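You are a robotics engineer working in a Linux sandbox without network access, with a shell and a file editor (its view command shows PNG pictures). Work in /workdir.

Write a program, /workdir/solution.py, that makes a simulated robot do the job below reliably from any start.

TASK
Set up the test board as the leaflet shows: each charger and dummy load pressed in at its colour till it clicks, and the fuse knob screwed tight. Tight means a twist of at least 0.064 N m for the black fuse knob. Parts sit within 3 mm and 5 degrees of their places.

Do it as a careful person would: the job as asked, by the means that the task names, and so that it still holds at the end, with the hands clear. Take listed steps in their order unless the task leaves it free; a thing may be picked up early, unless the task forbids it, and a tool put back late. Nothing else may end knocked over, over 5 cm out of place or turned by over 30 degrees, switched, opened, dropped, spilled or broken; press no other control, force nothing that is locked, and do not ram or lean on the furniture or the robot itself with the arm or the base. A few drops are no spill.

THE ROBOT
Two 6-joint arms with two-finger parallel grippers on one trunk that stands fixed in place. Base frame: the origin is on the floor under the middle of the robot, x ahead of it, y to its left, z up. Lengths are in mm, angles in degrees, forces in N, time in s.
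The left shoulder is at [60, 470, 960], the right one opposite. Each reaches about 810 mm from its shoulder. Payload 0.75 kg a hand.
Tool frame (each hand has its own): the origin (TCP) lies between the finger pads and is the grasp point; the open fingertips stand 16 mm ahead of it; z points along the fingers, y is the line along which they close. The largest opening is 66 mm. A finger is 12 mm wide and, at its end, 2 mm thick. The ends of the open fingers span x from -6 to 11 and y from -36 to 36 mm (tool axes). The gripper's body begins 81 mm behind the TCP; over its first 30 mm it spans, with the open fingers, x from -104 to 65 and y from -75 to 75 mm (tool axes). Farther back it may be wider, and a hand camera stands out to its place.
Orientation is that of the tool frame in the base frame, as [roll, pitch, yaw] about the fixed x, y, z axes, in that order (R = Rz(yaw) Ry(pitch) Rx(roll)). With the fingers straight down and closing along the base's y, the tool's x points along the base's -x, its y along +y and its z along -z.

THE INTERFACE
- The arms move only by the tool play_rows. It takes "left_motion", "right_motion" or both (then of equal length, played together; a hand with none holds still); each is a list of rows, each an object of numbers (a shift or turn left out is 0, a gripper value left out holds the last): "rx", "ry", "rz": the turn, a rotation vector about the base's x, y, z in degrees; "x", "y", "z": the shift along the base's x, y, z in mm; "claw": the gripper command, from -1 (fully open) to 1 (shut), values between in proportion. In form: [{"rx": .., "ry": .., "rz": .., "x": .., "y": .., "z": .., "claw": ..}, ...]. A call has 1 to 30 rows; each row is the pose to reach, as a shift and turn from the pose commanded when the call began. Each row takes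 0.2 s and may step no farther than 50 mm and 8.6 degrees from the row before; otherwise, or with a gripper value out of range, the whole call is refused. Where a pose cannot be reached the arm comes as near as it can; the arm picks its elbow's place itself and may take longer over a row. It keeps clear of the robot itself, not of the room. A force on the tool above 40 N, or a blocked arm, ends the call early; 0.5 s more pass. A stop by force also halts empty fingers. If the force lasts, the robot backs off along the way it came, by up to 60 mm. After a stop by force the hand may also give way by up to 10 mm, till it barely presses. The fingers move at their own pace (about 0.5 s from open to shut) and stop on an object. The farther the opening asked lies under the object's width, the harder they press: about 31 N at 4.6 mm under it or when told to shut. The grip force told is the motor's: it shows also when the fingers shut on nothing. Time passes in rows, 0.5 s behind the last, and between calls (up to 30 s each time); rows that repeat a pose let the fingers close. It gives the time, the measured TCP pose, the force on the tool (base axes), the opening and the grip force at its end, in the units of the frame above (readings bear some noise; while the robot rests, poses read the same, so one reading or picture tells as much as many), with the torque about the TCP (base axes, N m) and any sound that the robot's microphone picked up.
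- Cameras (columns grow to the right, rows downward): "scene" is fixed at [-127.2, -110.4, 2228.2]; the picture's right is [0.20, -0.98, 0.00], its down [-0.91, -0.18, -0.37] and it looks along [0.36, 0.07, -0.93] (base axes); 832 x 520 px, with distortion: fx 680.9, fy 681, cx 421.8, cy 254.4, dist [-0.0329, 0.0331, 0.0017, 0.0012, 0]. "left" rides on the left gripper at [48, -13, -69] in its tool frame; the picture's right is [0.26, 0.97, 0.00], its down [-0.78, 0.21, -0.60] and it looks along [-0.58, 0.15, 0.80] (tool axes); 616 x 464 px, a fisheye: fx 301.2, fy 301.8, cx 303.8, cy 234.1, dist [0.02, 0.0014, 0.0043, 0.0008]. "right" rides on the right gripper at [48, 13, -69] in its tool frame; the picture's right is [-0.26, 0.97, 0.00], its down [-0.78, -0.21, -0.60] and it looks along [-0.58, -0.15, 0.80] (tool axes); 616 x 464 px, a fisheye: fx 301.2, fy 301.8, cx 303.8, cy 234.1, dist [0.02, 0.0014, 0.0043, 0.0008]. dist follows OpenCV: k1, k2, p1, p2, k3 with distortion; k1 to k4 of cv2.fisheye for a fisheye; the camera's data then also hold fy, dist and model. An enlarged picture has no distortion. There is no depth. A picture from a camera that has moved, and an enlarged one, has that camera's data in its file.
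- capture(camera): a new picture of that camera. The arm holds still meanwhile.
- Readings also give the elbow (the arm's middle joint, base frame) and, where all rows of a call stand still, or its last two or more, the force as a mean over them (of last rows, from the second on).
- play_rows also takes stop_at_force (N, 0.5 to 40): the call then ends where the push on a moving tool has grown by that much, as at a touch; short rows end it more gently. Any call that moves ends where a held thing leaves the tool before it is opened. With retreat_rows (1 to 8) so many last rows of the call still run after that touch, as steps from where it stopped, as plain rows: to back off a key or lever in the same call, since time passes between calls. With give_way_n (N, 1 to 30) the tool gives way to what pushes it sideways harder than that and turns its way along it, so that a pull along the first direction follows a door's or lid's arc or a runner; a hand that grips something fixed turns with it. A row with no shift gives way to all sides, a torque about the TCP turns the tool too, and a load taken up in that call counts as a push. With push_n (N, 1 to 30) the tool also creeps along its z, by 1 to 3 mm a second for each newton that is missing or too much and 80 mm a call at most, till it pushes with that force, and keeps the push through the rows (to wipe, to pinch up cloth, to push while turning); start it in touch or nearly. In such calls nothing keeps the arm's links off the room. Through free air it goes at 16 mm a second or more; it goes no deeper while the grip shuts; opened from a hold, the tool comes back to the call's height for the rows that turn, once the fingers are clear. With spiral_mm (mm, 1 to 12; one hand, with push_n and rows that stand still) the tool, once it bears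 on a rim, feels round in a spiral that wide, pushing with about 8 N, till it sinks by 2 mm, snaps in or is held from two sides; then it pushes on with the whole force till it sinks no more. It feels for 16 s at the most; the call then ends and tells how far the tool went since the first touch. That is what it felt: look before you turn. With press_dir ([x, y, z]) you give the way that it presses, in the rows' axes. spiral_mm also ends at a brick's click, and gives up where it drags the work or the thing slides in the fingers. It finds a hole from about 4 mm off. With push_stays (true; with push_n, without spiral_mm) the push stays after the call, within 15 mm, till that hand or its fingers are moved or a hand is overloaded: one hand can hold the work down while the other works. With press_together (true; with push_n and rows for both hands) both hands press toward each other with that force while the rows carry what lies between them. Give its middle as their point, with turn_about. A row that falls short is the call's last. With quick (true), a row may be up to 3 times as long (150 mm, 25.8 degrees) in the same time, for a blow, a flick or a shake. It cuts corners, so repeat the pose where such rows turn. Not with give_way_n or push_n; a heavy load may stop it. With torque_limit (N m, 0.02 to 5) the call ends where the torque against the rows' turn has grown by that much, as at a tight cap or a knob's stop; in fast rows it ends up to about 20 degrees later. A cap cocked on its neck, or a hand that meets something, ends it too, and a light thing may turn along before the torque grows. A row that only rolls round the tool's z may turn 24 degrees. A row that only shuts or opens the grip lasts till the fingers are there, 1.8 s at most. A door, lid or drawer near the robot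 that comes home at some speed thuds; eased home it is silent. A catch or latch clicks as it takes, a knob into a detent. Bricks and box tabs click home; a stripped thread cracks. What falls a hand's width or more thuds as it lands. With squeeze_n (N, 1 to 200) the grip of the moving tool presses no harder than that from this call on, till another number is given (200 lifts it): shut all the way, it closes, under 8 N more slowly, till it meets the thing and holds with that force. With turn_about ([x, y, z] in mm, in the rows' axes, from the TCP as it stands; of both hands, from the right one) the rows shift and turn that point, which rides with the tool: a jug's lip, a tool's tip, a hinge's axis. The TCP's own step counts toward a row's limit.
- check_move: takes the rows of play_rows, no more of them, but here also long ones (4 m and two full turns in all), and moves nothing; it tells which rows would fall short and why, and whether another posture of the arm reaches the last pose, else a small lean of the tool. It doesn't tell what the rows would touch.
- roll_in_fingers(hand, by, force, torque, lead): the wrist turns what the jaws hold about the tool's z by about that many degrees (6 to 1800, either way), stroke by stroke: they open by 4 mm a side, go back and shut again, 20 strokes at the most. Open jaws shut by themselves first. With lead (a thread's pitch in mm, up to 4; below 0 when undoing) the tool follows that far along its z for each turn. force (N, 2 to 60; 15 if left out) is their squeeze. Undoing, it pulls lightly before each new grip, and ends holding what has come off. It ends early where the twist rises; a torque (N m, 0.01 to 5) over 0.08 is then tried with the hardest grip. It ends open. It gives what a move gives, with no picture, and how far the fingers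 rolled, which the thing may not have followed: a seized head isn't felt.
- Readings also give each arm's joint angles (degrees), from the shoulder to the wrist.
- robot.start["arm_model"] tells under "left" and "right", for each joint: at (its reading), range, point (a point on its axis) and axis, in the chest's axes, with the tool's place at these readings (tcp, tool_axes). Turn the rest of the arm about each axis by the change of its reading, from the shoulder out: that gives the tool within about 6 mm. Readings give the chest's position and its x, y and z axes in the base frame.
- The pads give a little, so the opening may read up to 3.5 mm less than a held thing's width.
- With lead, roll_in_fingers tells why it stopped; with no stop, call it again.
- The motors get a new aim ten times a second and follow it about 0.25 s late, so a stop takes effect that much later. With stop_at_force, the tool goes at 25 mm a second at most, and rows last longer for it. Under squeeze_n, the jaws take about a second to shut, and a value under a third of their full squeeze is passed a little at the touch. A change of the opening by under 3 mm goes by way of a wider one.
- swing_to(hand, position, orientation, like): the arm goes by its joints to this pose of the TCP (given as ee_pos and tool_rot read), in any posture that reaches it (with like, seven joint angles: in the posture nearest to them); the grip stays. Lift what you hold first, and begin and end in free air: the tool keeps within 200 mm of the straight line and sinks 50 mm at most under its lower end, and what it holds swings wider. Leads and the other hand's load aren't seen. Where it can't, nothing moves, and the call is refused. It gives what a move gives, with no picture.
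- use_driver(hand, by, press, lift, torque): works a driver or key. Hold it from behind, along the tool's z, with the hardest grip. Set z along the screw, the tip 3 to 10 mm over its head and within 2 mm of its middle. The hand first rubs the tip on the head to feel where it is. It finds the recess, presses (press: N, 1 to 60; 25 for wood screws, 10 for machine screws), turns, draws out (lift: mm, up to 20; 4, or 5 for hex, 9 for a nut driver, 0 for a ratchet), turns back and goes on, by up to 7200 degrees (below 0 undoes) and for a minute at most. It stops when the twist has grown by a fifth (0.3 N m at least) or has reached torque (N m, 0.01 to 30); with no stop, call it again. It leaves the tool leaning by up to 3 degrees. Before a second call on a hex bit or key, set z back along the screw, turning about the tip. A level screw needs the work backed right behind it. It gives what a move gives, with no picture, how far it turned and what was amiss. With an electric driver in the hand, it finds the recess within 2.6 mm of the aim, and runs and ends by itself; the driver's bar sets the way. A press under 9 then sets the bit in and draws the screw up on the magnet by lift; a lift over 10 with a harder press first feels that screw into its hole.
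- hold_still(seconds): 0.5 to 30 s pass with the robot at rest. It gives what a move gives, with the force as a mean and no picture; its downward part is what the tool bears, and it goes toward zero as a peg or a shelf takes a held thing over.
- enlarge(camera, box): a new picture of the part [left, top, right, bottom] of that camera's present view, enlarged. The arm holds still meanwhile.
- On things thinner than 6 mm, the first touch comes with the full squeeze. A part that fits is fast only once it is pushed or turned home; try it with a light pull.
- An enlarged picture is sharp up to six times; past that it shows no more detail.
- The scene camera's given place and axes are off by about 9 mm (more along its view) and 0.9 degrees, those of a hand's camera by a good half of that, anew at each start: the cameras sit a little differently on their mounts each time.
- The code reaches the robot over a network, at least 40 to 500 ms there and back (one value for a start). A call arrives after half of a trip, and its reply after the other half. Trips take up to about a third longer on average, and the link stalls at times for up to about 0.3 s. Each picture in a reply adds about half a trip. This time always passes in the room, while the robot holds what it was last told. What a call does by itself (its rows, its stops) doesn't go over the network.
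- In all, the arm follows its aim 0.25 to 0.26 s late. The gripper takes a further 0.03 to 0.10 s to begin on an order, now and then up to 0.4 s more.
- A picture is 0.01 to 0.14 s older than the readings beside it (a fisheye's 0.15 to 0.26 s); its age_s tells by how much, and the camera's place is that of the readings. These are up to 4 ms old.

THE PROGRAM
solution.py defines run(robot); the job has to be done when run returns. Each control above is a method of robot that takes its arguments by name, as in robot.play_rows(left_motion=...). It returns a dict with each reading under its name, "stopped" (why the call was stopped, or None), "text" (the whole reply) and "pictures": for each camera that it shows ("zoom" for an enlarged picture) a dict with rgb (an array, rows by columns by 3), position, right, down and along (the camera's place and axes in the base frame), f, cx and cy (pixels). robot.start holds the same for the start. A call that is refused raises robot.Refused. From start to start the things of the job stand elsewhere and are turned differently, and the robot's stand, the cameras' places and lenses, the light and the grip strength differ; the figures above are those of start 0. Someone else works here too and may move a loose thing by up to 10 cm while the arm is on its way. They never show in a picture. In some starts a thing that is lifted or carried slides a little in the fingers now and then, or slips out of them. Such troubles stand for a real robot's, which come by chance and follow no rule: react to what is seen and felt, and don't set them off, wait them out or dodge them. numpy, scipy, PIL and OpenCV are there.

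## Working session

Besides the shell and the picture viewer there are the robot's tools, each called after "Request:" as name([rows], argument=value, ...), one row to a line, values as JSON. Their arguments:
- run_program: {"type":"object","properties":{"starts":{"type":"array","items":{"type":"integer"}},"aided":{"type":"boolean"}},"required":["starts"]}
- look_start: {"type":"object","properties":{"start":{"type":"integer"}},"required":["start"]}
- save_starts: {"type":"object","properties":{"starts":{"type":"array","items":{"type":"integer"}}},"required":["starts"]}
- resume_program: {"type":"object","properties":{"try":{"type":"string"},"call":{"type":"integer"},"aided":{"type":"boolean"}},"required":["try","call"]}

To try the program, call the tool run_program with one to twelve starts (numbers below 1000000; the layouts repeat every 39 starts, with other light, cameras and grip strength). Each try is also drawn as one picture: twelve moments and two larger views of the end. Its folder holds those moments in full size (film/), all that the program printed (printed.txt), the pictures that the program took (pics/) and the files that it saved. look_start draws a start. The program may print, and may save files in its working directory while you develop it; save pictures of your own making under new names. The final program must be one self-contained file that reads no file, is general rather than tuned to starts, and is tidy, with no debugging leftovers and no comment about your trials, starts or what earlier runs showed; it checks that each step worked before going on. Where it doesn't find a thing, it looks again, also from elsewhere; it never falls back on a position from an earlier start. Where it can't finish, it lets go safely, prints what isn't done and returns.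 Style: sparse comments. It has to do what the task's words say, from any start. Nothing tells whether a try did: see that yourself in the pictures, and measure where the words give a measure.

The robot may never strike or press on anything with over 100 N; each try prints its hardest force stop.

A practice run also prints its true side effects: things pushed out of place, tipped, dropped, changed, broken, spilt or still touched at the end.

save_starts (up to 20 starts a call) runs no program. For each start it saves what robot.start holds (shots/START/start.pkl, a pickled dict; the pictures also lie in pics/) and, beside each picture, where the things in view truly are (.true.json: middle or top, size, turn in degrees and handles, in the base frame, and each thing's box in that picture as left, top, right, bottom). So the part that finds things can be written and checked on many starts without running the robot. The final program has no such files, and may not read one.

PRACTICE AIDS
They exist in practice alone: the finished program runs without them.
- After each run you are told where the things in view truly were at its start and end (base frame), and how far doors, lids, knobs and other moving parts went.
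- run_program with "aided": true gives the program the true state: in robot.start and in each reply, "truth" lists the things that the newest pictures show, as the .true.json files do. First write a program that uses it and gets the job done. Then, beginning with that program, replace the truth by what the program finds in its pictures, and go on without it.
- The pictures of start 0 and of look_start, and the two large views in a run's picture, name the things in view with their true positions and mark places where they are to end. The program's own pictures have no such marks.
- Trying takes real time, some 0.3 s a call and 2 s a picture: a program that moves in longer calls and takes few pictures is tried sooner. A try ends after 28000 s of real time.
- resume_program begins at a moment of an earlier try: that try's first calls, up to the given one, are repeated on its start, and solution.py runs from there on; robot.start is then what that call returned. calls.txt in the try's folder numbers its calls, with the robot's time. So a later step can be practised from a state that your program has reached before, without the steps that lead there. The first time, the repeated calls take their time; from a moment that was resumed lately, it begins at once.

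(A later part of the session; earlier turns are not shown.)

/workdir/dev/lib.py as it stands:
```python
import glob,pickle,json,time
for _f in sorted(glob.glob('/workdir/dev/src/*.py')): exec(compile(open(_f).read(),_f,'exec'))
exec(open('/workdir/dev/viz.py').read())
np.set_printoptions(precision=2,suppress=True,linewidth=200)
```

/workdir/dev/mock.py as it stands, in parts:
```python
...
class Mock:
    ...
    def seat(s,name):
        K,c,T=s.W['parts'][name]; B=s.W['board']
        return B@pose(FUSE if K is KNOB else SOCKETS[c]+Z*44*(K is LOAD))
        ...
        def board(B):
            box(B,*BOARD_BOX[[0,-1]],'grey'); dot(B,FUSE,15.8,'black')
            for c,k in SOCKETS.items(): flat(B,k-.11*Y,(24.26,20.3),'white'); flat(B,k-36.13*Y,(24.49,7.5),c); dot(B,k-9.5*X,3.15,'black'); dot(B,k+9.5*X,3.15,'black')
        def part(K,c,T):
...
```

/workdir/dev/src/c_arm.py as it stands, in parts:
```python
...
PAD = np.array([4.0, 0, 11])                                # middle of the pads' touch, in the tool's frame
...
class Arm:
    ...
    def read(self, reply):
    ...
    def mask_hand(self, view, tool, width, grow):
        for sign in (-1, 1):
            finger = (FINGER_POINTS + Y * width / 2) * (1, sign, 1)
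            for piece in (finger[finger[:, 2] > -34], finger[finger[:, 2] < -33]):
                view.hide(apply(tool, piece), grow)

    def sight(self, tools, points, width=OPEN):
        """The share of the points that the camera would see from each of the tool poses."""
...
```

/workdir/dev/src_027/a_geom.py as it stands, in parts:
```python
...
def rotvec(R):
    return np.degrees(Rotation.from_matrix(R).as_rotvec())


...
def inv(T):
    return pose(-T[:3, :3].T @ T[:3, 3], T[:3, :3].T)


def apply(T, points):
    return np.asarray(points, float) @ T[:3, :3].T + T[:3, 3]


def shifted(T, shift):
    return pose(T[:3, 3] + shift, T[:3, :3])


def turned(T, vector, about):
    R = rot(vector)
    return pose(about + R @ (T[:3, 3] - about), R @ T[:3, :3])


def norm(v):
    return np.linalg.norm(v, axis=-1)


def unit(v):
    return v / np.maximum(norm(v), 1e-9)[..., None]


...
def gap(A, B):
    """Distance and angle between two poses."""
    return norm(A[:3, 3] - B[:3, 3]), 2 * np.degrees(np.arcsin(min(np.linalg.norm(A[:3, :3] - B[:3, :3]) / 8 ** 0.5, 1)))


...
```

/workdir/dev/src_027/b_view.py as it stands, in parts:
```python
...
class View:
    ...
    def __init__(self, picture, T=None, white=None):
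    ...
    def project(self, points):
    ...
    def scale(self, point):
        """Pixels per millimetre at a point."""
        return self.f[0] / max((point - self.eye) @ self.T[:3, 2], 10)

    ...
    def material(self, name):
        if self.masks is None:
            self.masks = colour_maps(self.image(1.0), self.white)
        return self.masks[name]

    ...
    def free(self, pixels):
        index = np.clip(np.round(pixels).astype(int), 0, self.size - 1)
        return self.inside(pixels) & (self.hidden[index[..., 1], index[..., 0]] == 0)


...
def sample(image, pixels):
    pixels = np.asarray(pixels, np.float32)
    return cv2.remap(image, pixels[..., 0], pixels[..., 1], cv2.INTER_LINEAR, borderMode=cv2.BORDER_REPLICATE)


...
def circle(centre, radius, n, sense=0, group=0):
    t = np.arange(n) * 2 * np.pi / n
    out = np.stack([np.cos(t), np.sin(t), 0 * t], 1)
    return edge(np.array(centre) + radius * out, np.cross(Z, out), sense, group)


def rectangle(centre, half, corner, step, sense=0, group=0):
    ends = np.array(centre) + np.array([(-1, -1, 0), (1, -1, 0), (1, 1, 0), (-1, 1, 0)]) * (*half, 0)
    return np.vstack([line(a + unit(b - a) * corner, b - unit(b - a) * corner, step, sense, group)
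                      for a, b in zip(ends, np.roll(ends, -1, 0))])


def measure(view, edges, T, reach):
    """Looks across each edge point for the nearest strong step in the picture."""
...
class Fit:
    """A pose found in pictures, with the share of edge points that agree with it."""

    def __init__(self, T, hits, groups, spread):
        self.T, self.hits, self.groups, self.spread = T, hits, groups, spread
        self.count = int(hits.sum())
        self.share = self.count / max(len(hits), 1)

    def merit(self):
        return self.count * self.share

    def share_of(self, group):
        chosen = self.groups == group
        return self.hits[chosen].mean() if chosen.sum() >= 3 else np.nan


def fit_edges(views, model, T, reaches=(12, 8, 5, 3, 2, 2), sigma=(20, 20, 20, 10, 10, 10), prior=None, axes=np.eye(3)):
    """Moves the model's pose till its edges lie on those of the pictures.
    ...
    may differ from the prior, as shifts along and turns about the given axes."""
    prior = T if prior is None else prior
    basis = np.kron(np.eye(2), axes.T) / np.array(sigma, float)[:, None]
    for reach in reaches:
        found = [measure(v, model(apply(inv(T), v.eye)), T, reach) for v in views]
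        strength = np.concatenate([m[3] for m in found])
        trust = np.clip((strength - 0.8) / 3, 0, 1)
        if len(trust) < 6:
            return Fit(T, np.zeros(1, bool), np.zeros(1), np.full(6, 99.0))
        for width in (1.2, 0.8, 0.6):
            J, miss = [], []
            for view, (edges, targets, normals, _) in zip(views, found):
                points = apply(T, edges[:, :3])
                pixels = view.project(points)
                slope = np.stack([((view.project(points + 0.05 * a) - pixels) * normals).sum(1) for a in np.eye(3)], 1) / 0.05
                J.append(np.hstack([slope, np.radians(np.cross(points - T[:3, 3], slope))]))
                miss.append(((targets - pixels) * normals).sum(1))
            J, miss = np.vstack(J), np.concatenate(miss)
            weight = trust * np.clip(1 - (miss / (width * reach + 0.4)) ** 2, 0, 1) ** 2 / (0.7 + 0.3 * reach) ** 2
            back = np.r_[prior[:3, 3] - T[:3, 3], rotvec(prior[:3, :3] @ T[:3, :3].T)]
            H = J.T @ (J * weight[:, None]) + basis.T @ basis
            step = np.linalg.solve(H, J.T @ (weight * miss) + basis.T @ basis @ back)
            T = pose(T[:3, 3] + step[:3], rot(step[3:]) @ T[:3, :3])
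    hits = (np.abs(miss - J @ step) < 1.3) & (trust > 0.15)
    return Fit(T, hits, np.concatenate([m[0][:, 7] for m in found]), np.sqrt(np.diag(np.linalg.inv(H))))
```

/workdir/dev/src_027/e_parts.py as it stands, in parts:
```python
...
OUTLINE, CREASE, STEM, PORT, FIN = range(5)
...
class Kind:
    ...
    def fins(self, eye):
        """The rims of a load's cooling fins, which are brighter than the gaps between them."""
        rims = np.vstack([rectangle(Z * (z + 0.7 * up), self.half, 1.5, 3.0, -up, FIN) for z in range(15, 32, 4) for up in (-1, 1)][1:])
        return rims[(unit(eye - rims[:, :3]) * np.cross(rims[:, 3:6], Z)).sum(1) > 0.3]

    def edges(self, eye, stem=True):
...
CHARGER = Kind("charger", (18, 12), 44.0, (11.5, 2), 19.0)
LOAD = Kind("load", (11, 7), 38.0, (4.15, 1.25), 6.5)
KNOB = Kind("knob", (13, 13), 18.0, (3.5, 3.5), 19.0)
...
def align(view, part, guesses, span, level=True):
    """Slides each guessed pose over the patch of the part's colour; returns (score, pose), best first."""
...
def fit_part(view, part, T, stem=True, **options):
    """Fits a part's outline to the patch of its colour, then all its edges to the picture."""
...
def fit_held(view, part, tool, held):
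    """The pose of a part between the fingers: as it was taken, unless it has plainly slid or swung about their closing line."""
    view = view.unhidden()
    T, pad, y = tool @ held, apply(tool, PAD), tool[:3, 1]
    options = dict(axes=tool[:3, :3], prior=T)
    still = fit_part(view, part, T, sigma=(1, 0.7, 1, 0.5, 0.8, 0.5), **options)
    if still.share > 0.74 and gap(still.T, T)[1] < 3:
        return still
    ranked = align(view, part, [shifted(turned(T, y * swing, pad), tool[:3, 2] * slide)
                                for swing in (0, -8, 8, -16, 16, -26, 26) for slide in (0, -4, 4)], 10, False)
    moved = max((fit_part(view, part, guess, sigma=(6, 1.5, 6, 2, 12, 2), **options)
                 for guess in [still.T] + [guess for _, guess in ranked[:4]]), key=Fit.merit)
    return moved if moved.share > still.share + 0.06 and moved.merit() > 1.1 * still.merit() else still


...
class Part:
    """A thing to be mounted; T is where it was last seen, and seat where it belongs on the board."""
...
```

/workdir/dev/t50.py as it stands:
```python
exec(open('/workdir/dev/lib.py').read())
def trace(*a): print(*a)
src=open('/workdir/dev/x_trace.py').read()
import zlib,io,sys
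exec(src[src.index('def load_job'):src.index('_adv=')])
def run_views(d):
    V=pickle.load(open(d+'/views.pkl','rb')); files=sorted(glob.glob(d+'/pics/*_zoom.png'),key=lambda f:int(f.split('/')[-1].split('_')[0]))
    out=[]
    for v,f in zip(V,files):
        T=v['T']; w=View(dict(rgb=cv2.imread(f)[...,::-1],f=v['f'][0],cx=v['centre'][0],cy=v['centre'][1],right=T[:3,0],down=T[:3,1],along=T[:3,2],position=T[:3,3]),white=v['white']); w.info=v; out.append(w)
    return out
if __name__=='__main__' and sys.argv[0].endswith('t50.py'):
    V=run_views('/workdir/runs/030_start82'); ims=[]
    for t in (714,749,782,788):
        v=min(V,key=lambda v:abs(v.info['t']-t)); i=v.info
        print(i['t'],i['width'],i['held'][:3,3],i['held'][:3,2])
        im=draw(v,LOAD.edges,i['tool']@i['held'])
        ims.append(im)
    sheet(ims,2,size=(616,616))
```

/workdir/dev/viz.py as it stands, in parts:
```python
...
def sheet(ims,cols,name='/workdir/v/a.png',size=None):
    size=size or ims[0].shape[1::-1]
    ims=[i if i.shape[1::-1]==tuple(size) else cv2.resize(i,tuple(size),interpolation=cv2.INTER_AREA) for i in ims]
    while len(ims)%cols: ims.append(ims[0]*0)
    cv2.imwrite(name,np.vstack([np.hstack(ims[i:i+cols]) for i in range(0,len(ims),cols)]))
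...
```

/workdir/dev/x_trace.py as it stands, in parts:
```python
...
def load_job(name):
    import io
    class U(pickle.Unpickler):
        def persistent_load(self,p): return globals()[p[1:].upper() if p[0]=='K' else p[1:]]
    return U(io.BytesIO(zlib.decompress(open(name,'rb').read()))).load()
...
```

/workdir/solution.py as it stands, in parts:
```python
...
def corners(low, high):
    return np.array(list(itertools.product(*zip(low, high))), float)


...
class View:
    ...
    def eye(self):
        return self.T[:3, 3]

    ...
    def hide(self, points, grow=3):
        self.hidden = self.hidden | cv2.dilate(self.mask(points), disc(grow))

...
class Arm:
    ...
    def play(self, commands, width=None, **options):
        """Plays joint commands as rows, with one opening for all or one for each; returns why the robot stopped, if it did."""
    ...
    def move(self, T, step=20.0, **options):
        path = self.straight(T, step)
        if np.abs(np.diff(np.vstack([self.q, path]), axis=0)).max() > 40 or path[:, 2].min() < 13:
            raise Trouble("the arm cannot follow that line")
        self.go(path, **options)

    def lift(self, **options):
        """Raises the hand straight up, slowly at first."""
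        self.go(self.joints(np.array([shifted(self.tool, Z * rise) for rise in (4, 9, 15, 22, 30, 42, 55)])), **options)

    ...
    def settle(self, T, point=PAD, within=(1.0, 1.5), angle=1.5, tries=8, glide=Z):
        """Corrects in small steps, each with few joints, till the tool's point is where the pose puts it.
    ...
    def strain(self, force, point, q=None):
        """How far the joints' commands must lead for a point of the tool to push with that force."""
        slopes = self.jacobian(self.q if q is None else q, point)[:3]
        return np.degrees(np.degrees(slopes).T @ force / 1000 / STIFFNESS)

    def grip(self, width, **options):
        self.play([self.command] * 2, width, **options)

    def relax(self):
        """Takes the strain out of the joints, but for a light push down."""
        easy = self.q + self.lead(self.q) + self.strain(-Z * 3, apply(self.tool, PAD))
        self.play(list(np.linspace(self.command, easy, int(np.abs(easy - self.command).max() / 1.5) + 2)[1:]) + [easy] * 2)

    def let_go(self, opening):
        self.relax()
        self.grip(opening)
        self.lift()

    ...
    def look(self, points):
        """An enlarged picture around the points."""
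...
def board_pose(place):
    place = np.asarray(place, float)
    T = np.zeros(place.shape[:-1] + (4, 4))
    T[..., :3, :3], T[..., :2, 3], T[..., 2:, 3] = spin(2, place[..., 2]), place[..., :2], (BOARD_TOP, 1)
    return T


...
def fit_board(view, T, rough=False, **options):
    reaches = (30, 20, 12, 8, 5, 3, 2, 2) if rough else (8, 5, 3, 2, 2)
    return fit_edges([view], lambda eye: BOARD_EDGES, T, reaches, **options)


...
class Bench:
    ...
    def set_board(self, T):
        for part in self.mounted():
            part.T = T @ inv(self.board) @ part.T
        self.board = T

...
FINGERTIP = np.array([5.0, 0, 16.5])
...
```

View /workdir/v/a.png

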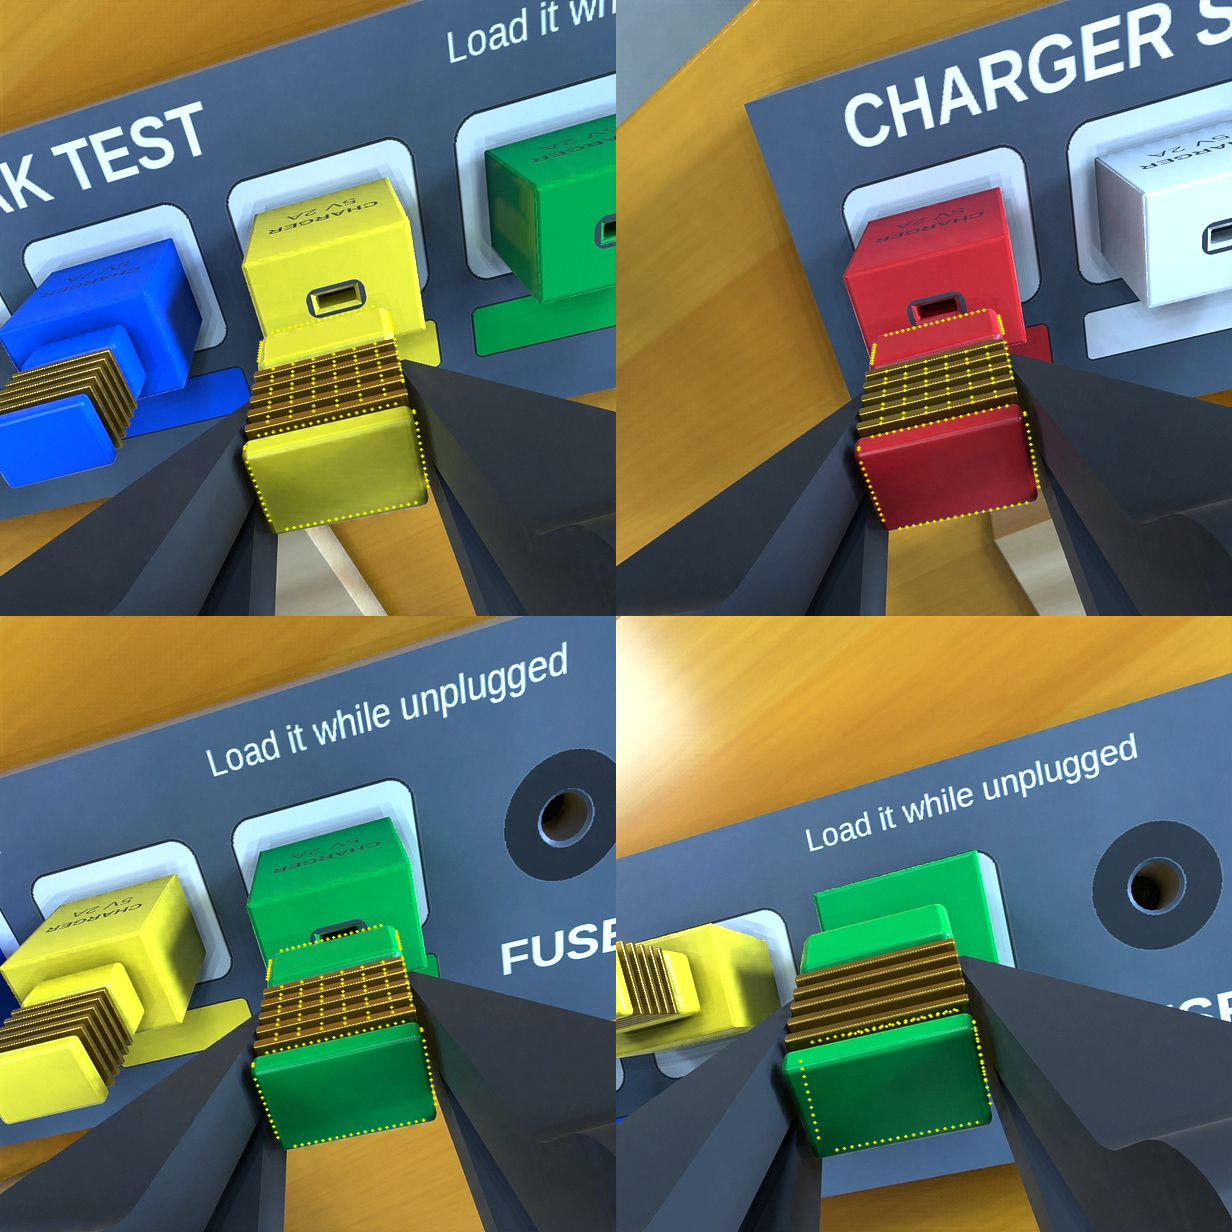

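```bash
cd /workdir; cat > dev/t51.py <<'EOF'
import sys; exec(open('/workdir/dev/t50.py').read())
V=run_views('/workdir/runs/030_start82'); ims=[]
for t,c in ((674,'blue'),(714,'yellow'),(749,'red'),(782,'green'),(876,'white'),(951,'green')):
    v=min(V,key=lambda v:abs(v.info['t']-t)); i=v.info; part=Part(LOAD,c); T=i['tool']@i['held']
    f=fit_part(v,part,T,sigma=(1,.7,1,.5,.8,.5),axes=i['tool'][:3,:3],prior=T)
    print(t,f.share,f.count,[ (g,int((f.groups==g).sum()),round(float(f.share_of(g)),2)) for g in range(5)],(inv(i['tool'])@f.T-i['held'])[:3,3], align(v,part,[f.T],2,False)[0][0])
    e=LOAD.edges(apply(inv(f.T),v.eye)); e[:,6]*=e[:,7]==FIN
    E,tg,n,s=measure(v,e,f.T,2); p=v.project(apply(f.T,E[:,:3]))
    im=cv2.convertScaleAbs(v.rgb[...,::-1],alpha=1.5); k=2
    lo=np.maximum(p.min(0)-15,0).astype(int); im=cv2.resize(im[lo[1]:lo[1]+280,lo[0]:lo[0]+280],None,fx=k,fy=k,interpolation=cv2.INTER_CUBIC)
    for u,a,b in zip(p,tg,s):
        ok=norm(u-a)<1.3 and b>1.25
        cv2.circle(im,tuple(((u-lo+.5)*k).astype(int)),2,(255,255,255) if ok else (255,0,255),-1)
    o=np.zeros((560,560,3),np.uint8); o[:im.shape[0],:im.shape[1]]=im; ims.append(o)
sheet(ims,3,size=(500,500))
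EOF
python3 dev/t51.py
```

```text
674 0.7098765432098766 115 [(0, 108, 0.84), (1, 0, nan), (2, 0, nan), (3, 0, nan), (4, 54, 0.44)] [-0.13  0.01 -0.51] 0.6998760104179382
714 0.7530864197530864 122 [(0, 108, 0.91), (1, 0, nan), (2, 0, nan), (3, 0, nan), (4, 54, 0.44)] [-0.2   0.   -0.57] 0.703822135925293
749 0.7639751552795031 123 [(0, 107, 0.93), (1, 0, nan), (2, 0, nan), (3, 0, nan), (4, 54, 0.44)] [ 0.43 -0.29 -0.46] 0.6994730830192566
782 0.6728395061728395 109 [(0, 108, 0.79), (1, 0, nan), (2, 0, nan), (3, 0, nan), (4, 54, 0.44)] [-0.18  0.18 -0.12] 0.6978492736816406
876 0.8757763975155279 141 [(0, 107, 0.94), (1, 0, nan), (2, 0, nan), (3, 0, nan), (4, 54, 0.74)] [-0.35 -0.34  3.55] 0.7074514627456665
951 0.8695652173913043 120 [(0, 71, 0.97), (1, 0, nan), (2, 13, 0.85), (3, 0, nan), (4, 54, 0.74)] [ 0.95 -0.09 -0.31] 0.808467447757721
```

View /workdir/v/a.png

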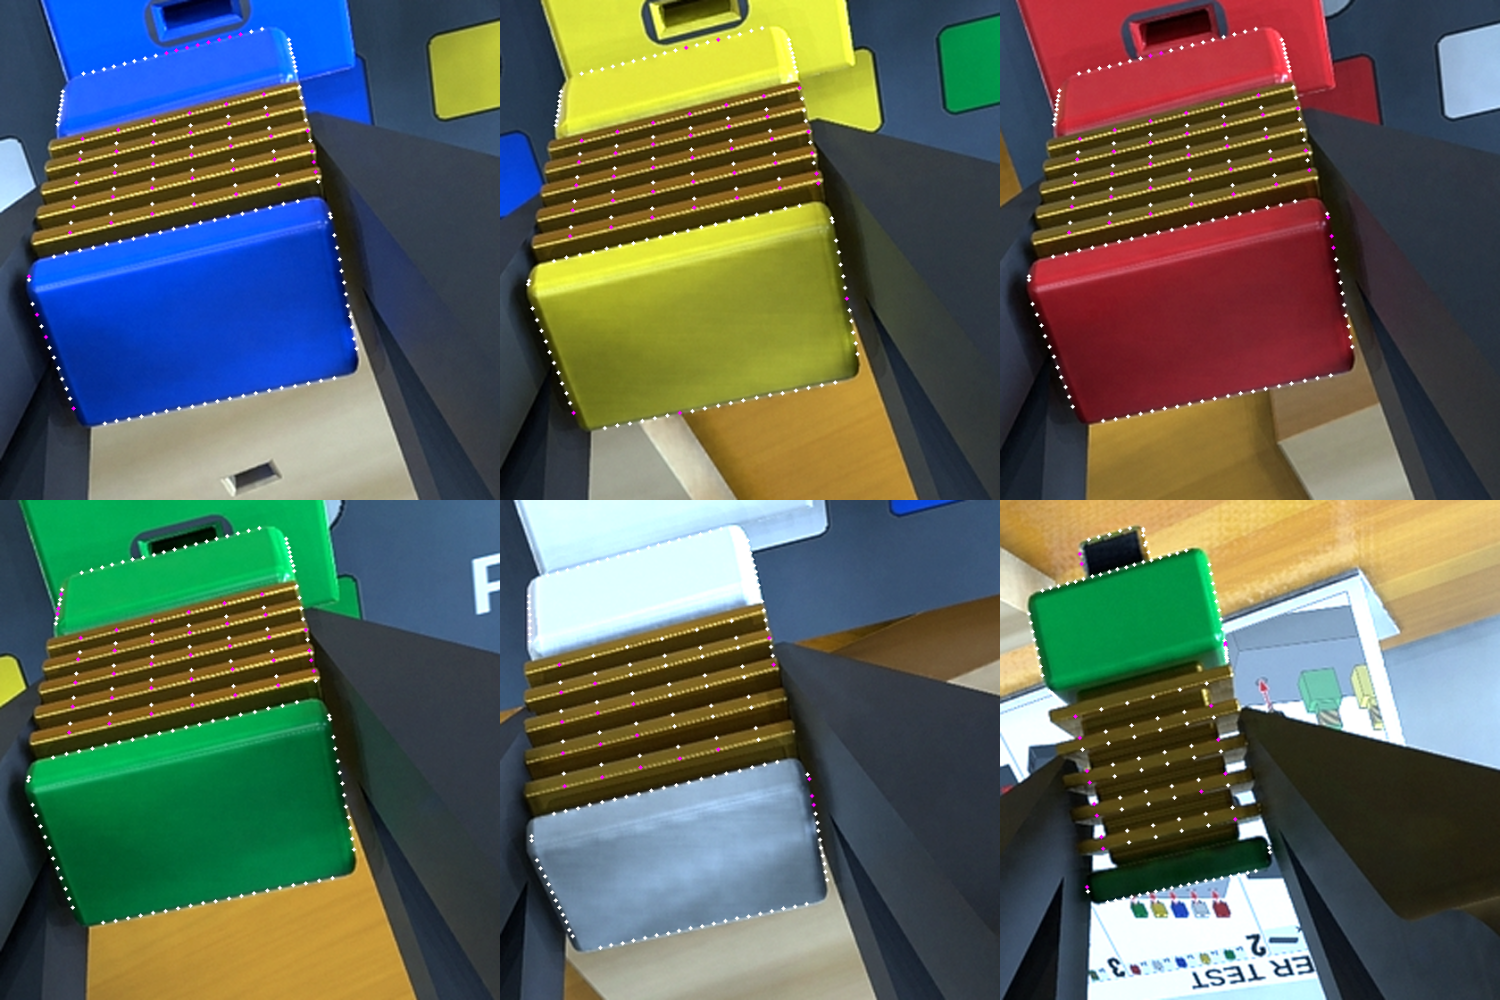

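```bash
cd /workdir/dev; python3 - <<'EOF'
import re
p='src/e_parts.py'; s=open(p).read()
s=s.replace('''        return rims[(unit(eye - rims[:, :3]) * np.cross(rims[:, 3:6], Z)).sum(1) > 0.3]
''','''        sight = unit(eye - rims[:, :3])
        return rims[((sight * np.cross(rims[:, 3:6], Z)).sum(1) > 0.3) & (rims[:, 6] * sight[:, 2] > -0.35)]
''')
s=s.replace('''for guess in [still.T] + [guess for _, guess in ranked[:4]]), key=Fit.merit)
    return moved if moved.share > still.share + 0.06 and moved.merit() > 1.1 * still.merit() else still''','''for guess in [still.T] + [guess for _, guess in ranked[:4]]), key=Fit.support)
    return moved if moved.support() > still.support() + (0.06 + gap(moved.T, still.T)[1] / 130) * len(still.hits) else still''')
s=s.replace("if still.share > 0.74 and gap(still.T, T)[1] < 3:","if still.share > 0.82 and gap(still.T, T)[1] < 3:")
open(p,'w').write(s)
p='src/b_view.py'; s=open(p).read()
s=s.replace('''    def share_of(self, group):
        chosen = self.groups == group
        return self.hits[chosen].mean() if chosen.sum() >= 3 else np.nan
''','''    def support(self):
        return 1.5 * self.count - 0.5 * len(self.hits)
''')
s=s.replace("def __init__(self, T, hits, groups, spread):\n        self.T, self.hits, self.groups, self.spread = T, hits, groups, spread","def __init__(self, T, hits):\n        self.T, self.hits = T, hits")
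s=s.replace("return Fit(T, np.zeros(1, bool), np.zeros(1), np.full(6, 99.0))","return Fit(T, np.zeros(1, bool))")
s=s.replace('''    hits = (np.abs(miss - J @ step) < 1.3) & (trust > 0.15)
    return Fit(T, hits, np.concatenate([m[0][:, 7] for m in found]), np.sqrt(np.diag(np.linalg.inv(H))))''','''    return Fit(T, (np.abs(miss - J @ step) < 1.3) & (trust > 0.15))''')
open(p,'w').write(s)
EOF
grep -n "share_of\|\.spread\|\.groups" src/*.py mock.py oracle.py m_run.py
cat > t52.py <<'EOF'
import sys; exec(open('/workdir/dev/t50.py').read())
rng=np.random.default_rng(0)
for run in ('030_start82','028_start98'):
  V=run_views('/workdir/runs/'+run)
  for v in V:
    i=v.info
    if not i['part'] or 785<i['t']<845 and run[2]=='0': continue
    c,k=i['part'].split(); part=Part({'load':LOAD,'charger':CHARGER,'knob':KNOB}[k],c)
    t0=time.time(); f=fit_held(v,part,i['tool'],i['held']); H=inv(i['tool'])@f.T
    out=[]
    for trial in range(4):   # pretend the prior was wrong
        wrong=turned(shifted(H,rng.normal(0,3,3)*(1,0,1)),Y*rng.normal(0,9),PAD)
        g=inv(i['tool'])@fit_held(v,part,i['tool'],wrong).T
        out.append(f"{norm(apply(wrong,part.kind.tip)-apply(H,part.kind.tip)):.1f}>{norm(apply(g,part.kind.tip)-apply(H,part.kind.tip)):.1f}")
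    print(i['t'],i['part'],round(f.share,2),f.count,(H-i['held'])[:3,3],rotvec(H[:3,:3]@i['held'][:3,:3].T),*out)
EOF
python3 t52.py; sed -n 95,135p ../runs/030_start82/calls.txt | tr '\n' ';'; head -60 ../runs/030_start82/trace.txt | cut -c1-200
```

```text
181 red charger 0.82 120 [ 1.64  0.85 -0.09] [0.32 0.2  0.02] 2.0>0.0 5.2>0.0 2.7>0.0 11.8>0.7
313 green charger 0.86 135 [-0.09  0.92 -0.58] [-0.06  0.84  0.23] 5.6>0.0 3.8>0.1 3.2>0.0 3.4>0.0
402 yellow charger 0.74 131 [-0.06  1.62  1.73] [-0.3  -0.22  0.59] 2.1>0.0 9.2>0.1 3.1>0.1 15.6>0.8
444 white charger 0.73 119 [1.02 1.38 0.42] [-0.39  0.07  0.02] 3.6>0.2 4.0>0.1 3.4>0.0 5.7>0.5
482 white charger 0.85 139 [1.19 0.12 1.66] [-0.08  0.34 -0.15] 10.4>0.0 7.5>0.0 14.9>0.0 15.7>0.0
588 blue charger 0.68 83 [-1.32 -0.87  0.23] [0.7  1.94 0.25] 2.2>1.2 2.5>0.1 1.2>0.1 1.5>0.1
633 blue charger 0.93 126 [-1.98  0.21  0.32] [-0.15  0.18 -0.17] 13.6>0.0 7.7>0.0 5.5>0.1 6.4>0.0
674 blue load 0.88 116 [-0.14  0.01 -0.49] [-0.49  0.21 -0.1 ] 4.3>0.0 10.0>0.1 4.2>0.1 4.3>0.1
714 yellow load 0.92 122 [-0.19  0.01 -0.58] [-0.42  0.02  0.01] 3.2>0.0 5.9>0.0 11.9>0.0 3.0>0.8
749 red load 0.94 123 [ 0.43 -0.29 -0.46] [-0.07  0.11  0.09] 5.7>0.0 2.2>0.0 9.1>8.7 9.5>0.0
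782 green load 0.95 125 [-0.09  0.04 -0.32] [-0.29  0.09  0.09] 1.6>0.1 1.6>0.0 6.1>0.0 2.8>0.0
876 white load 0.88 115 [-0.12 -0.32  2.96] [ 0.37  0.46 -0.35] 7.9>0.6 2.6>0.8 5.9>0.6 6.7>0.6
916 green load 0.8 142 [ 0.04  0.31 -0.04] [ 0.08 -0.42 -0.29] 11.4>0.1 4.7>0.1 8.1>0.1 6.8>0.1
951 green load 0.87 120 [ 0.95 -0.09 -0.31] [ 0.04 -0.18 -0.15] 10.5>9.7 2.7>0.8 17.3>16.7 5.0>0.1
987 black knob 0.71 77 [-0.16  0.17  1.54] [-0.37  1.05  0.17] 3.9>1.7 8.4>1.4 2.5>1.0 12.9>1.7
166 red charger 0.9 121 [ 2.05  1.01 -0.78] [0.19 0.43 0.3 ] 3.6>0.1 23.5>0.1 1.4>0.0 9.3>0.1
95 259.8 s play_rows;96 260.1 s enlarge;97 266.0 s play_rows;98 267.2 s play_rows;99 269.0 s play_rows;100 271.0 s play_rows;101 272.2 s play_rows;102 273.6 s play_rows;103 275.6 s play_rows;104 278.0 s play_rows;105 279.6 s play_rows;106 281.0 s play_rows;107 282.4 s play_rows;108 284.8 s play_rows;109 287.6 s play_rows;110 287.9 s enlarge;111 294.0 s play_rows;112 297.7 s play_rows;113 298.0 s enlarge;114 299.8 s play_rows;115 301.2 s play_rows;116 302.4 s play_rows;117 304.4 s play_rows;118 305.6 s play_rows;119 307.1 s play_rows;120 309.4 s play_rows;121 313.4 s play_rows;122 313.7 s enlarge;123 316.1 s play_rows;124 317.3 s play_rows;125 318.5 s play_rows;126 319.7 s play_rows;127 321.3 s play_rows;128 322.7 s play_rows;129 324.7 s play_rows;130 326.1 s play_rows;131 327.5 s play_rows;132 329.1 s play_rows;133 330.5 s play_rows;134 332.9 s play_rows;135 335.9 s play_rows;133 --- advance wall 250 cpu 51
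166 refined red charger True (1.99 2.42)
174 gripped red charger left 0.92 34.70 36 [-20.61 39.43 82.34 17.83 38.17 -29.49]
174 plan 24 10.47 False
181 held red charger 0.82 120 [ 1.64 0.85 -0.09] [0.32 0.2 0.02]
181 seat 1.00 195 [0.09 0.21 0.03] [ 0.07 0.1 -0.02]
194 hover 0.92 [-1.04 0.89 4.87] [-45.16 48.67 55.62 -11.84 57.76 37.71]
195 in [ 0.26 0.93 -0.82]
197 down 8 [-0.17 0.5 -5.96]
199 down 19.00 [ -0.1 0.36 -13.53]
202 SOUND ['heard: snap']
202 pressed 10 True
202 home True [ 0.16 0.38 -19.56]
207 --- advance wall 383 cpu 58
207 cost now 460.99
207 tow 145.49 red charger right 16 [472.21 -2.44 795. ] [ 324.34 -172.03 795. ] -0.83
231 gripped red charger right 0.51 35.00 36.00 [38.38 54.01 53.79 37.64 60.61 99.83]
234 haul [610.41 20.72 16.23] [ 2.04 1.63 -0. ] [-0. -0. -3.] [ 2.33 -0.71 1.7 -0.36 2.23 -0.11] 35.20
236 haul [580.24 -0.98 19.97] [ 1.76 0.79 -0. ] [ 0.83 0.91 -3. ] [ 1.76 -0.62 1.72 -0.87 2.27 0.24] 34.80
240 haul [550.45 -23.45 23.29] [ 1.36 0.17 -0. ] [ 1.41 1.44 -3. ] [ 1.2 -0.58 1.86 -1.12 2.22 0.21] 35.20
242 haul [520.88 -47.47 26.45] [ 0.92 1.08 -0. ] [ 1.79 1.68 -3. ] [ 0.8 -0.33 1.64 -1.25 2.42 0.19] 35.20
246 haul [491.81 -72.02 29.24] [-0.01 0.92 -0. ] [ 2.15 2.15 -3. ] [ 0.6 -0.33 1.77 -1.42 2.27 0.13] 35.20
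249 haul [464.01 -96.29 31.64] [-1.68 0.07 -0. ] [ 2.24 2.48 -3. ] [ 0.58 -0.47 2.17 -1.73 1.96 0.39] 35.20
250 haul [ 457.34 -101.01 31.89] [-0.35 -0.28 -0. ] [ 1.79 2.37 -3. ] [ 1.3 -0.4 2.2 -1.48 1.85 0.12] 35.20
252 pressed 4 True
257 expected [ 457.34 -101.01 31.89]
260 found [458.37 -96.12 32.89]
260 cost now 141.15
260 tow 124.48 red charger right 4 [ 326.99 -169.18 795. ] [ 319.49 -213.55 795. ] -1.00
274 gripped red charger right 0.86 34.70 36.00 [ 48.32 21.28 106.18 1.29 51.08 106.64]
276 haul [ 450.52 -108.18 34.83] [ 3.64 6.6 -0. ] [-0. -0. -3.] [-1.51 -0.11 1.58 -0.48 2.11 -0.29] 34.80
278 haul [ 440.66 -130.57 38.81] [1.99 3.23 0. ] [ 1.46 2.24 -3. ] [-2.07 -0.44 1.63 -0.79 1.99 -0.27] 35.00
280 pressed 4 True
285 expected [ 440.66 -130.57 38.81]
288 found [ 440.61 -127.18 39.36]
288 cost now 117.52
298 refined green charger True (1.90 0.70)
307 gripped green charger left 0.52 34.80 36 [-25.42 28.3 108.19 54.64 20.07 -70.13]
307 plan 34 8.22 False
313 held green charger 0.86 135 [-0.09 0.92 -0.58] [-0.06 0.84 0.23]
313 seat 0.97 134 [ 0.97 -0.41 -0.58] [ 0.04 0.09 -0.01]
320 hover 0.99 [0.28 0.85 2.01] [-50.25 55.49 47.09 1.74 43.83 3.13]
321 in [-0.39 -0.67 -2. ]
323 down 8 [-0.35 -0.57 -5.46]
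325 down 19.00 [ -0.35 -0.36 -13.05]
328 SOUND ['heard: snap']
328 pressed 10 True
328 home True [ -0.27 -0.47 -18.97]
333 --- advance wall 584 cpu 68
333 cost now 117.52
333 tow 23.60 green charger left 8 [503.85 -62.38 795. ] [446.62 25.66 795. ] -0.83
347 gripped green charger left 0.84 35.00 36.00 [-50.48 57.29 46.52 2.94 44.53 2.7 ]
349 haul [ 437.49 -120.66 41.65] [ 0.31 -0.61 -0. ] [-0. -0. -3.] [ 2.83 -0.98 1.67 1.21 1.41 -0.37] 35.00
352 haul [427.01 -91.84 50.33] [-0.52 -3.7 -0. ] [ 0.21 -0.28 -3. ] [ 3.52 -0.51 1.26 1.22 1.97 -0.3 ] 35.20
355 haul [415.63 -61.91 58.56] [-0.66 -3.81 -0. ] [ 0.73 -1.38 -3. ] [ 3.16 -0.46 1.46 0.48 2.35 0.02] 35.20
357 haul [410.43 -55.78 61.03] [ 1.35 -2.15 -0. ] [ 1.16 -2.43 -3. ] [-0.66 -0.6 1.27 -0.39 1.48 0.09] 35.20
359 pressed 4 True
364 expected [410.43 -55.78 61.03]
373 found [412.23 -57.51 60. ]
373 cost now 17.68
```

```bash
cd /workdir/dev; ls -la ../runs/030_start82/job207.pkl; cat build.sh; cat > e30.py <<'EOF'

import base64
def restore(robot):
    open('j.pkl','wb').write(base64.b64decode(JOB)); job=load_job('j.pkl')
    for a in job.arms:
        a.robot=robot; a.read(robot.start); a.command=a.q.copy()
    return job
def peek(job,arm,label):
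    red=job.bench.parts[0]; got={}
    orig=arm.call
    def call(control,**k):
        r=orig(control,**k); got['r']=r; return r
    arm.call=call
    v=arm.look(apply(red.T,corners((-50,-50,0),(70,50,44)))); del arm.call
    w=copy.copy(v); w.hide(apply(red.T,CHARGER.body),8)
    b=fit_board(w,job.bench.board,True,sigma=(8,8,.8,.4,.4,2))
    f=fit_part(v,red,b.T@red.seat@(red.twin if hasattr(red,'twin') else np.eye(4)),False,sigma=(2,2,2,4,4,3))
    D=inv(b.T@red.seat)@f.T
    print(label,'shares',round(b.share,2),b.count,round(f.share,2),'shift',D[:3,3],'rot',rotvec(D[:3,:3]),'tool',(inv(b.T@red.seat)@arm.tool)[:3,3],
          [(t['centre'],t.get('tilt'),t.get('foot_top_z')) for t in got['r'].get('truth',[]) if 'red' in t['name'] and 'charger' in t['name']],flush=True)
def run(robot):
    job=restore(robot); arm=job.arms[1]; bench=job.bench; red=bench.parts[0]
    arm.command=arm.q+np.array([-2.07,-0.44,1.63,-0.79,1.99,-0.27])
    bench.set_board(board_pose((440.6,-127.2,39.4)))
    way=unit(np.array([-7.5,-44.4,0]))
    experiment(job,arm,red,way)
EOF
cat > e30a.py <<'EOF'
def experiment(job,arm,red,way):
    peek(job,arm,'hauled')
    arm.relax(); peek(job,arm,'relaxed')
    base=arm.command.copy(); pad=apply(arm.tool,PAD)
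    for f in (8,16,24):
        arm.play([base+arm.strain(-Z*f,pad)]*3); peek(job,arm,f'press {f}')
    for g in (4,8,12):
        arm.play([base+arm.strain(-Z*16-way*g,pad)]*3); peek(job,arm,f'back {g}')
    arm.let_go(46); peek(job,arm,'free')
    tool=arm.tool; top=apply(red.T,Z*44)
    arm.grip(20)
    tips=apply(tool,FINGERTIP); tool=shifted(tool,top-tips)
    arm.move(shifted(tool,Z*8),8); arm.settle(shifted(tool,Z*6),FINGERTIP); arm.move(tool,3,learn=False)
    base=arm.command.copy()
    for f in (8,16,24):
        arm.play([base+arm.strain(-Z*f,top)]*3); peek(job,arm,f'tips {f}')
    arm.relax(); arm.lift(); arm.grip(66); peek(job,arm,'end')
EOF
python3 -c "
import base64;open('e30j.py','w').write('JOB=\"'+base64.b64encode(open('../runs/030_start82/job207.pkl','rb').read()).decode()+'\"\n')"
./build.sh "x_trace.py e30j.py e30.py e30a.py"; python3 -c "import ast;ast.parse(open('/workdir/solution.py').read())"; wc /workdir/solution.py
```

```text
-rw-r--r-- 1 agent agent 85469 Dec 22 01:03 ../runs/030_start82/job207.pkl
#!/bin/bash
# build.sh [experiment.py]
cd /workdir/dev; cat src/*.py $1 > ../solution.py; python3 -m py_compile ../solution.py && wc -l ../solution.py
2132 ../solution.py
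  2132  13604 224102 /workdir/solution.py
```

Request:
resume_program(try="030_start82", call=104, aided=true)

```text
start 82: the program ran to its end; ended at 315 s after 33 calls; force stops 0; side effects: none; picture: runs/031_start82/film.png
truly, at the start (base frame, mm): test board middle [618.0, 36.0, 772.0], turned 16.0 degrees; red charger middle [601.0, 309.0, 788.0], turned -89.0 degrees; red dummy load middle [481.0, -318.0, 792.0], turned -95.0 degrees; white charger middle [579.0, 456.0, 762.0], turned 85.0 degrees; white dummy load middle [619.0, -262.0, 792.0], turned -95.0 degrees; blue charger middle [712.0, 218.0, 762.0], turned 169.0 degrees; blue dummy load middle [487.0, -250.0, 792.0], turned -95.0 degrees; yellow charger middle [600.0, 377.0, 788.0], turned -89.0 degrees; yellow dummy load middle [547.0, -324.0, 792.0], turned -95.0 degrees; green charger middle [535.0, 308.0, 788.0], turned -89.0 degrees; green dummy load middle [553.0, -256.0, 792.0], turned -95.0 degrees; black fuse knob middle [705.0, -369.0, 769.0], turned 167.0 degrees; charger block middle [601.0, 343.0, 763.0], turned -89.0 degrees; packing tape roll middle [728.0, 534.0, 774.0], turned -112.0 degrees; load block middle [550.0, -290.0, 763.0], turned -95.0 degrees; free end of the full spare tape roll middle [424.0, 740.0, 984.0], turned to 0.0 degrees (shut -10.0, open 178.0)
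truly, at the end (base frame, mm): test board middle [440.0, -121.0, 772.0], turned 40.0 degrees; red charger middle [318.0, -210.0, 808.0], turned -140.0 degrees; red dummy load middle [481.0, -318.0, 792.0], turned -95.0 degrees; white charger middle [579.0, 456.0, 762.0], turned 85.0 degrees; white dummy load middle [619.0, -262.0, 792.0], turned -95.0 degrees; blue charger middle [712.0, 218.0, 762.0], turned 169.0 degrees; blue dummy load middle [487.0, -250.0, 792.0], turned -95.0 degrees; yellow charger middle [600.0, 377.0, 788.0], turned -89.0 degrees; yellow dummy load middle [547.0, -324.0, 792.0], turned -95.0 degrees; green charger middle [535.0, 308.0, 788.0], turned -89.0 degrees; green dummy load middle [553.0, -256.0, 792.0], turned -95.0 degrees; black fuse knob middle [705.0, -369.0, 769.0], turned 167.0 degrees; load block middle [550.0, -290.0, 763.0], turned -95.0 degrees; twelve volt two amp adapter box lid middle [200.0, 814.0, 1008.0], turned to -0.0 degrees (shut 0.0, open 170.0); twelve volt two amp adapter box middle [200.0, 810.0, 984.0], turned -87.0 degrees; free end of the full spare tape roll middle [424.0, 740.0, 984.0], turned to 0.0 degrees (shut -10.0, open 178.0)
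truly, parts that move: free end of the full spare tape roll turns from -10 (shut) to 178 (open) degrees: 0 at the start, 0 to 0 on the way, 0 at the end; twelve volt two amp adapter box lid turns from 0 (shut) to 170 (open) degrees: -0 at the start, -0 to -0 on the way, -0 at the end; gashed adapter box lid turns from 0 (shut) to 170 (open) degrees: -0 at the start, -0 to -0 on the way, -0 at the end; flat adapter box lid turns from 0 (shut) to 170 (open) degrees: -0 at the start, -0 to -0 on the way, -0 at the end; long box lid turns from 0 (shut) to 170 (open) degrees: -0 at the start, -0 to -0 on the way, -0 at the end; small flat box lid turns from 0 (shut) to 170 (open) degrees: -0 at the start, -0 to -0 on the way, -0 at the end
hauled shares 1.0 183 0.97 shift [-0.52 -0.54  1.14] rot [ 2.17 -1.09 -0.45] tool [-0.6  -7.6  39.16] [([319.0, -211.0, 809.0], 2, [777.0, 841.0])]
relaxed shares 0.99 186 1.0 shift [-0.44 -0.44  0.94] rot [ 1.96 -1.18 -0.28] tool [-0.74 -7.39 38.97] [([318.0, -211.0, 809.0], 2, [777.0, 841.0])]
press 8 shares 0.99 186 1.0 shift [-0.4  -0.43  0.8 ] rot [ 1.85 -1.13 -0.23] tool [-0.43 -7.52 38.79] [([318.0, -211.0, 809.0], 2, [777.0, 841.0])]
press 16 shares 0.98 182 0.99 shift [-0.27 -0.36 -0.71] rot [ 1.97 -0.29 -0.3 ] tool [ 0.09 -7.53 37.19] [([319.0, -210.0, 808.0], 1, [776.0, 839.0])]
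press 24 shares 0.99 183 0.98 shift [-0.28 -0.34 -0.9 ] rot [ 1.88 -0.23 -0.48] tool [ 0.06 -7.37 37.08] [([319.0, -210.0, 808.0], 1, [776.0, 839.0])]
back 4 shares 0.99 183 1.0 shift [-0.26 -0.26 -0.74] rot [ 1.46 -0.16 -0.18] tool [ 0.07 -7.24 36.94] [([319.0, -210.0, 808.0], 1, [776.0, 839.0])]
back 8 shares 0.99 184 1.0 shift [-0.24 -0.18 -0.74] rot [ 1.13 -0.12 -0.11] tool [-0.04 -6.99 37.14] [([319.0, -210.0, 808.0], 1, [776.0, 839.0])]
back 12 shares 0.99 184 1.0 shift [-0.21 -0.12 -1.1 ] rot [ 0.85 -0.05 -0.36] tool [ 0.11 -6.66 36.96] [([318.0, -210.0, 808.0], 0, [776.0, 839.0])]
free shares 0.98 165 0.85 shift [-0.15 -0.02 -0.36] rot [0.73 0.05 0.03] tool [ 2.05 -4.33 89.83] [([318.0, -210.0, 808.0], 0, [776.0, 839.0])]
tips 8 shares 0.98 172 0.99 shift [-0.19 -0.09 -1.01] rot [ 0.66  0.09 -0.38] tool [ 1.58 -3.6  61.26] [([318.0, -210.0, 808.0], 0, [776.0, 839.0])]
tips 16 shares 0.98 169 1.0 shift [-0.18 -0.08 -0.93] rot [ 0.68  0.09 -0.33] tool [ 1.66 -3.59 61.18] [([318.0, -210.0, 808.0], 0, [776.0, 839.0])]
tips 24 shares 0.98 171 1.0 shift [-0.17 -0.1  -0.96] rot [ 0.69  0.09 -0.33] tool [ 1.52 -3.71 61.16] [([318.0, -210.0, 808.0], 0, [776.0, 839.0])]
end shares 0.98 185 0.92 shift [-0.14 -0.04 -0.59] rot [ 0.61  0.01 -0.07] tool [  2.34  -2.53 116.28] [([318.0, -210.0, 808.0], 0, [776.0, 839.0])]
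```

```bash
cd /workdir/dev; cat ../runs/031_start82/trace.txt
cat > t53.py <<'EOF'
import sys; exec(open('/workdir/dev/t50.py').read())
V=run_views('/workdir/runs/030_start82')
def score(bench,view,part,present):
    view=copy.copy(view)
    for other in present:
        if other is not part and (other.colour != part.colour or other.kind is LOAD) and norm(apply(other.T, other.kind.middle) - view.eye) < norm(apply(part.T, part.kind.middle) - view.eye):
            view.hide(apply(other.T, other.kind.body))
    def everything(eye):
        e=part.kind.edges(eye,False); e[:,6]*=e[:,7]==FIN; return e
    f=fit_edges([view],everything,part.T,(5,3,2,2),sigma=(1.2,1.2,0.6,1,1,1))
    top=apply(part.T,rectangle(Z*part.kind.height,part.kind.half*0.7,0,2)[:,:3]); px=view.project(top); ok=view.free(px)
    col=sample(view.material(part.colour).astype(np.float32),px[ok][None]).mean() if ok.any() else -1
    return f"{part.name[:1]+part.name.split()[1][0]}:{f.share:.2f}/{len(f.hits)}/{col:.1f}"
for t,jt,yaw in ((288,333,(440.61,-127.18,39.36)),(373,419,(412.23,-57.51,60.)),(540,598,(381.14,-174.27,70.77)),(1111,967,None),(1114,967,None),(1118,967,None),(1120,967,None),(1124,967,None)):
    job=load_job(f'/workdir/runs/030_start82/job{jt}.pkl'); b=job.bench
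    if yaw: b.set_board(board_pose(yaw))
    v=min(V,key=lambda v:abs(v.info['t']-t)); job.arms[v.info['side']=='right'].mask_hand(v,v.info['tool'],v.info['width'],4)
    done={288:[0],373:[0,4],540:[0,1,3,4]}.get(t,range(11))
    for p in b.parts: p.T=b.board@p.seat
    present=[b.parts[k] for k in done]
    print(v.info['t'],round(v.scale(b.board[:3,3]),1),'POS',*[score(b,v,p,present) for p in present],'\n      NEG',*[score(b,v,p,present) for p in b.parts if p not in present])
EOF
python3 t53.py
```

```text
288 1.2 POS rc:0.90/167/1.0 
      NEG wc:0.24/167/0.9 bc:0.20/167/0.0 yc:0.11/167/0.0 gc:0.13/167/0.0 rl:0.19/108/0.6 wl:0.37/108/0.5 bl:0.36/108/0.0 yl:0.30/120/0.0 gl:0.22/78/0.0 bk:0.76/25/-1.0
373 1.1 POS rc:0.90/167/1.0 gc:0.98/163/1.0 
      NEG wc:0.32/135/0.6 bc:0.27/167/0.0 yc:0.38/167/0.0 rl:0.29/132/0.6 wl:0.24/125/1.0 bl:0.28/132/0.7 yl:0.42/144/0.0 gl:0.42/128/0.0 bk:0.00/1/-1.0
540 1.1 POS rc:0.78/167/1.0 wc:0.97/167/1.0 yc:0.98/167/1.0 gc:0.88/149/1.0 
      NEG bc:0.33/135/0.0 rl:0.39/120/0.4 wl:0.41/108/0.6 bl:0.50/101/0.0 yl:0.42/108/0.6 gl:0.12/100/0.4 bk:0.00/1/-1.0
1110 1.1 POS rc:0.92/126/-1.0 wc:0.79/126/-1.0 bc:0.92/98/-1.0 yc:0.98/127/-1.0 gc:0.98/125/-1.0 rl:0.80/144/1.0 wl:0.86/132/1.0 bl:0.84/132/1.0 yl:0.84/132/1.0 gl:0.75/144/1.0 bk:0.00/1/-1.0 
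      NEG
1114 2.4 POS rc:0.87/100/1.0 wc:0.95/109/1.0 bc:0.97/103/1.0 yc:1.00/69/1.0 gc:0.00/1/-1.0 rl:0.77/109/0.8 wl:0.82/108/1.0 bl:0.69/108/1.0 yl:0.00/1/-1.0 gl:0.00/1/-1.0 bk:0.00/1/-1.0 
      NEG
1118 3.2 POS rc:0.92/100/1.0 wc:1.00/56/1.0 bc:0.96/69/1.0 yc:0.00/1/-1.0 gc:0.00/1/-1.0 rl:0.82/108/0.8 wl:0.96/108/1.0 bl:0.00/1/-1.0 yl:0.00/1/-1.0 gl:0.00/1/-1.0 bk:0.00/1/-1.0 
      NEG
1120 4.9 POS rc:0.59/81/1.0 wc:0.87/115/1.0 bc:0.91/82/1.0 yc:0.00/1/-1.0 gc:0.00/1/-1.0 rl:0.83/18/-1.0 wl:0.88/98/1.0 bl:0.83/24/-1.0 yl:0.00/1/-1.0 gl:0.00/1/-1.0 bk:0.00/1/-1.0 
      NEG
1124 2.4 POS rc:0.00/1/-1.0 wc:0.00/1/-1.0 bc:0.81/96/1.0 yc:0.89/126/1.0 gc:0.99/100/1.0 rl:0.00/1/-1.0 wl:0.00/1/-1.0 bl:0.88/32/-1.0 yl:0.99/108/1.0 gl:0.97/100/1.0 bk:0.71/98/0.9 
      NEG
```

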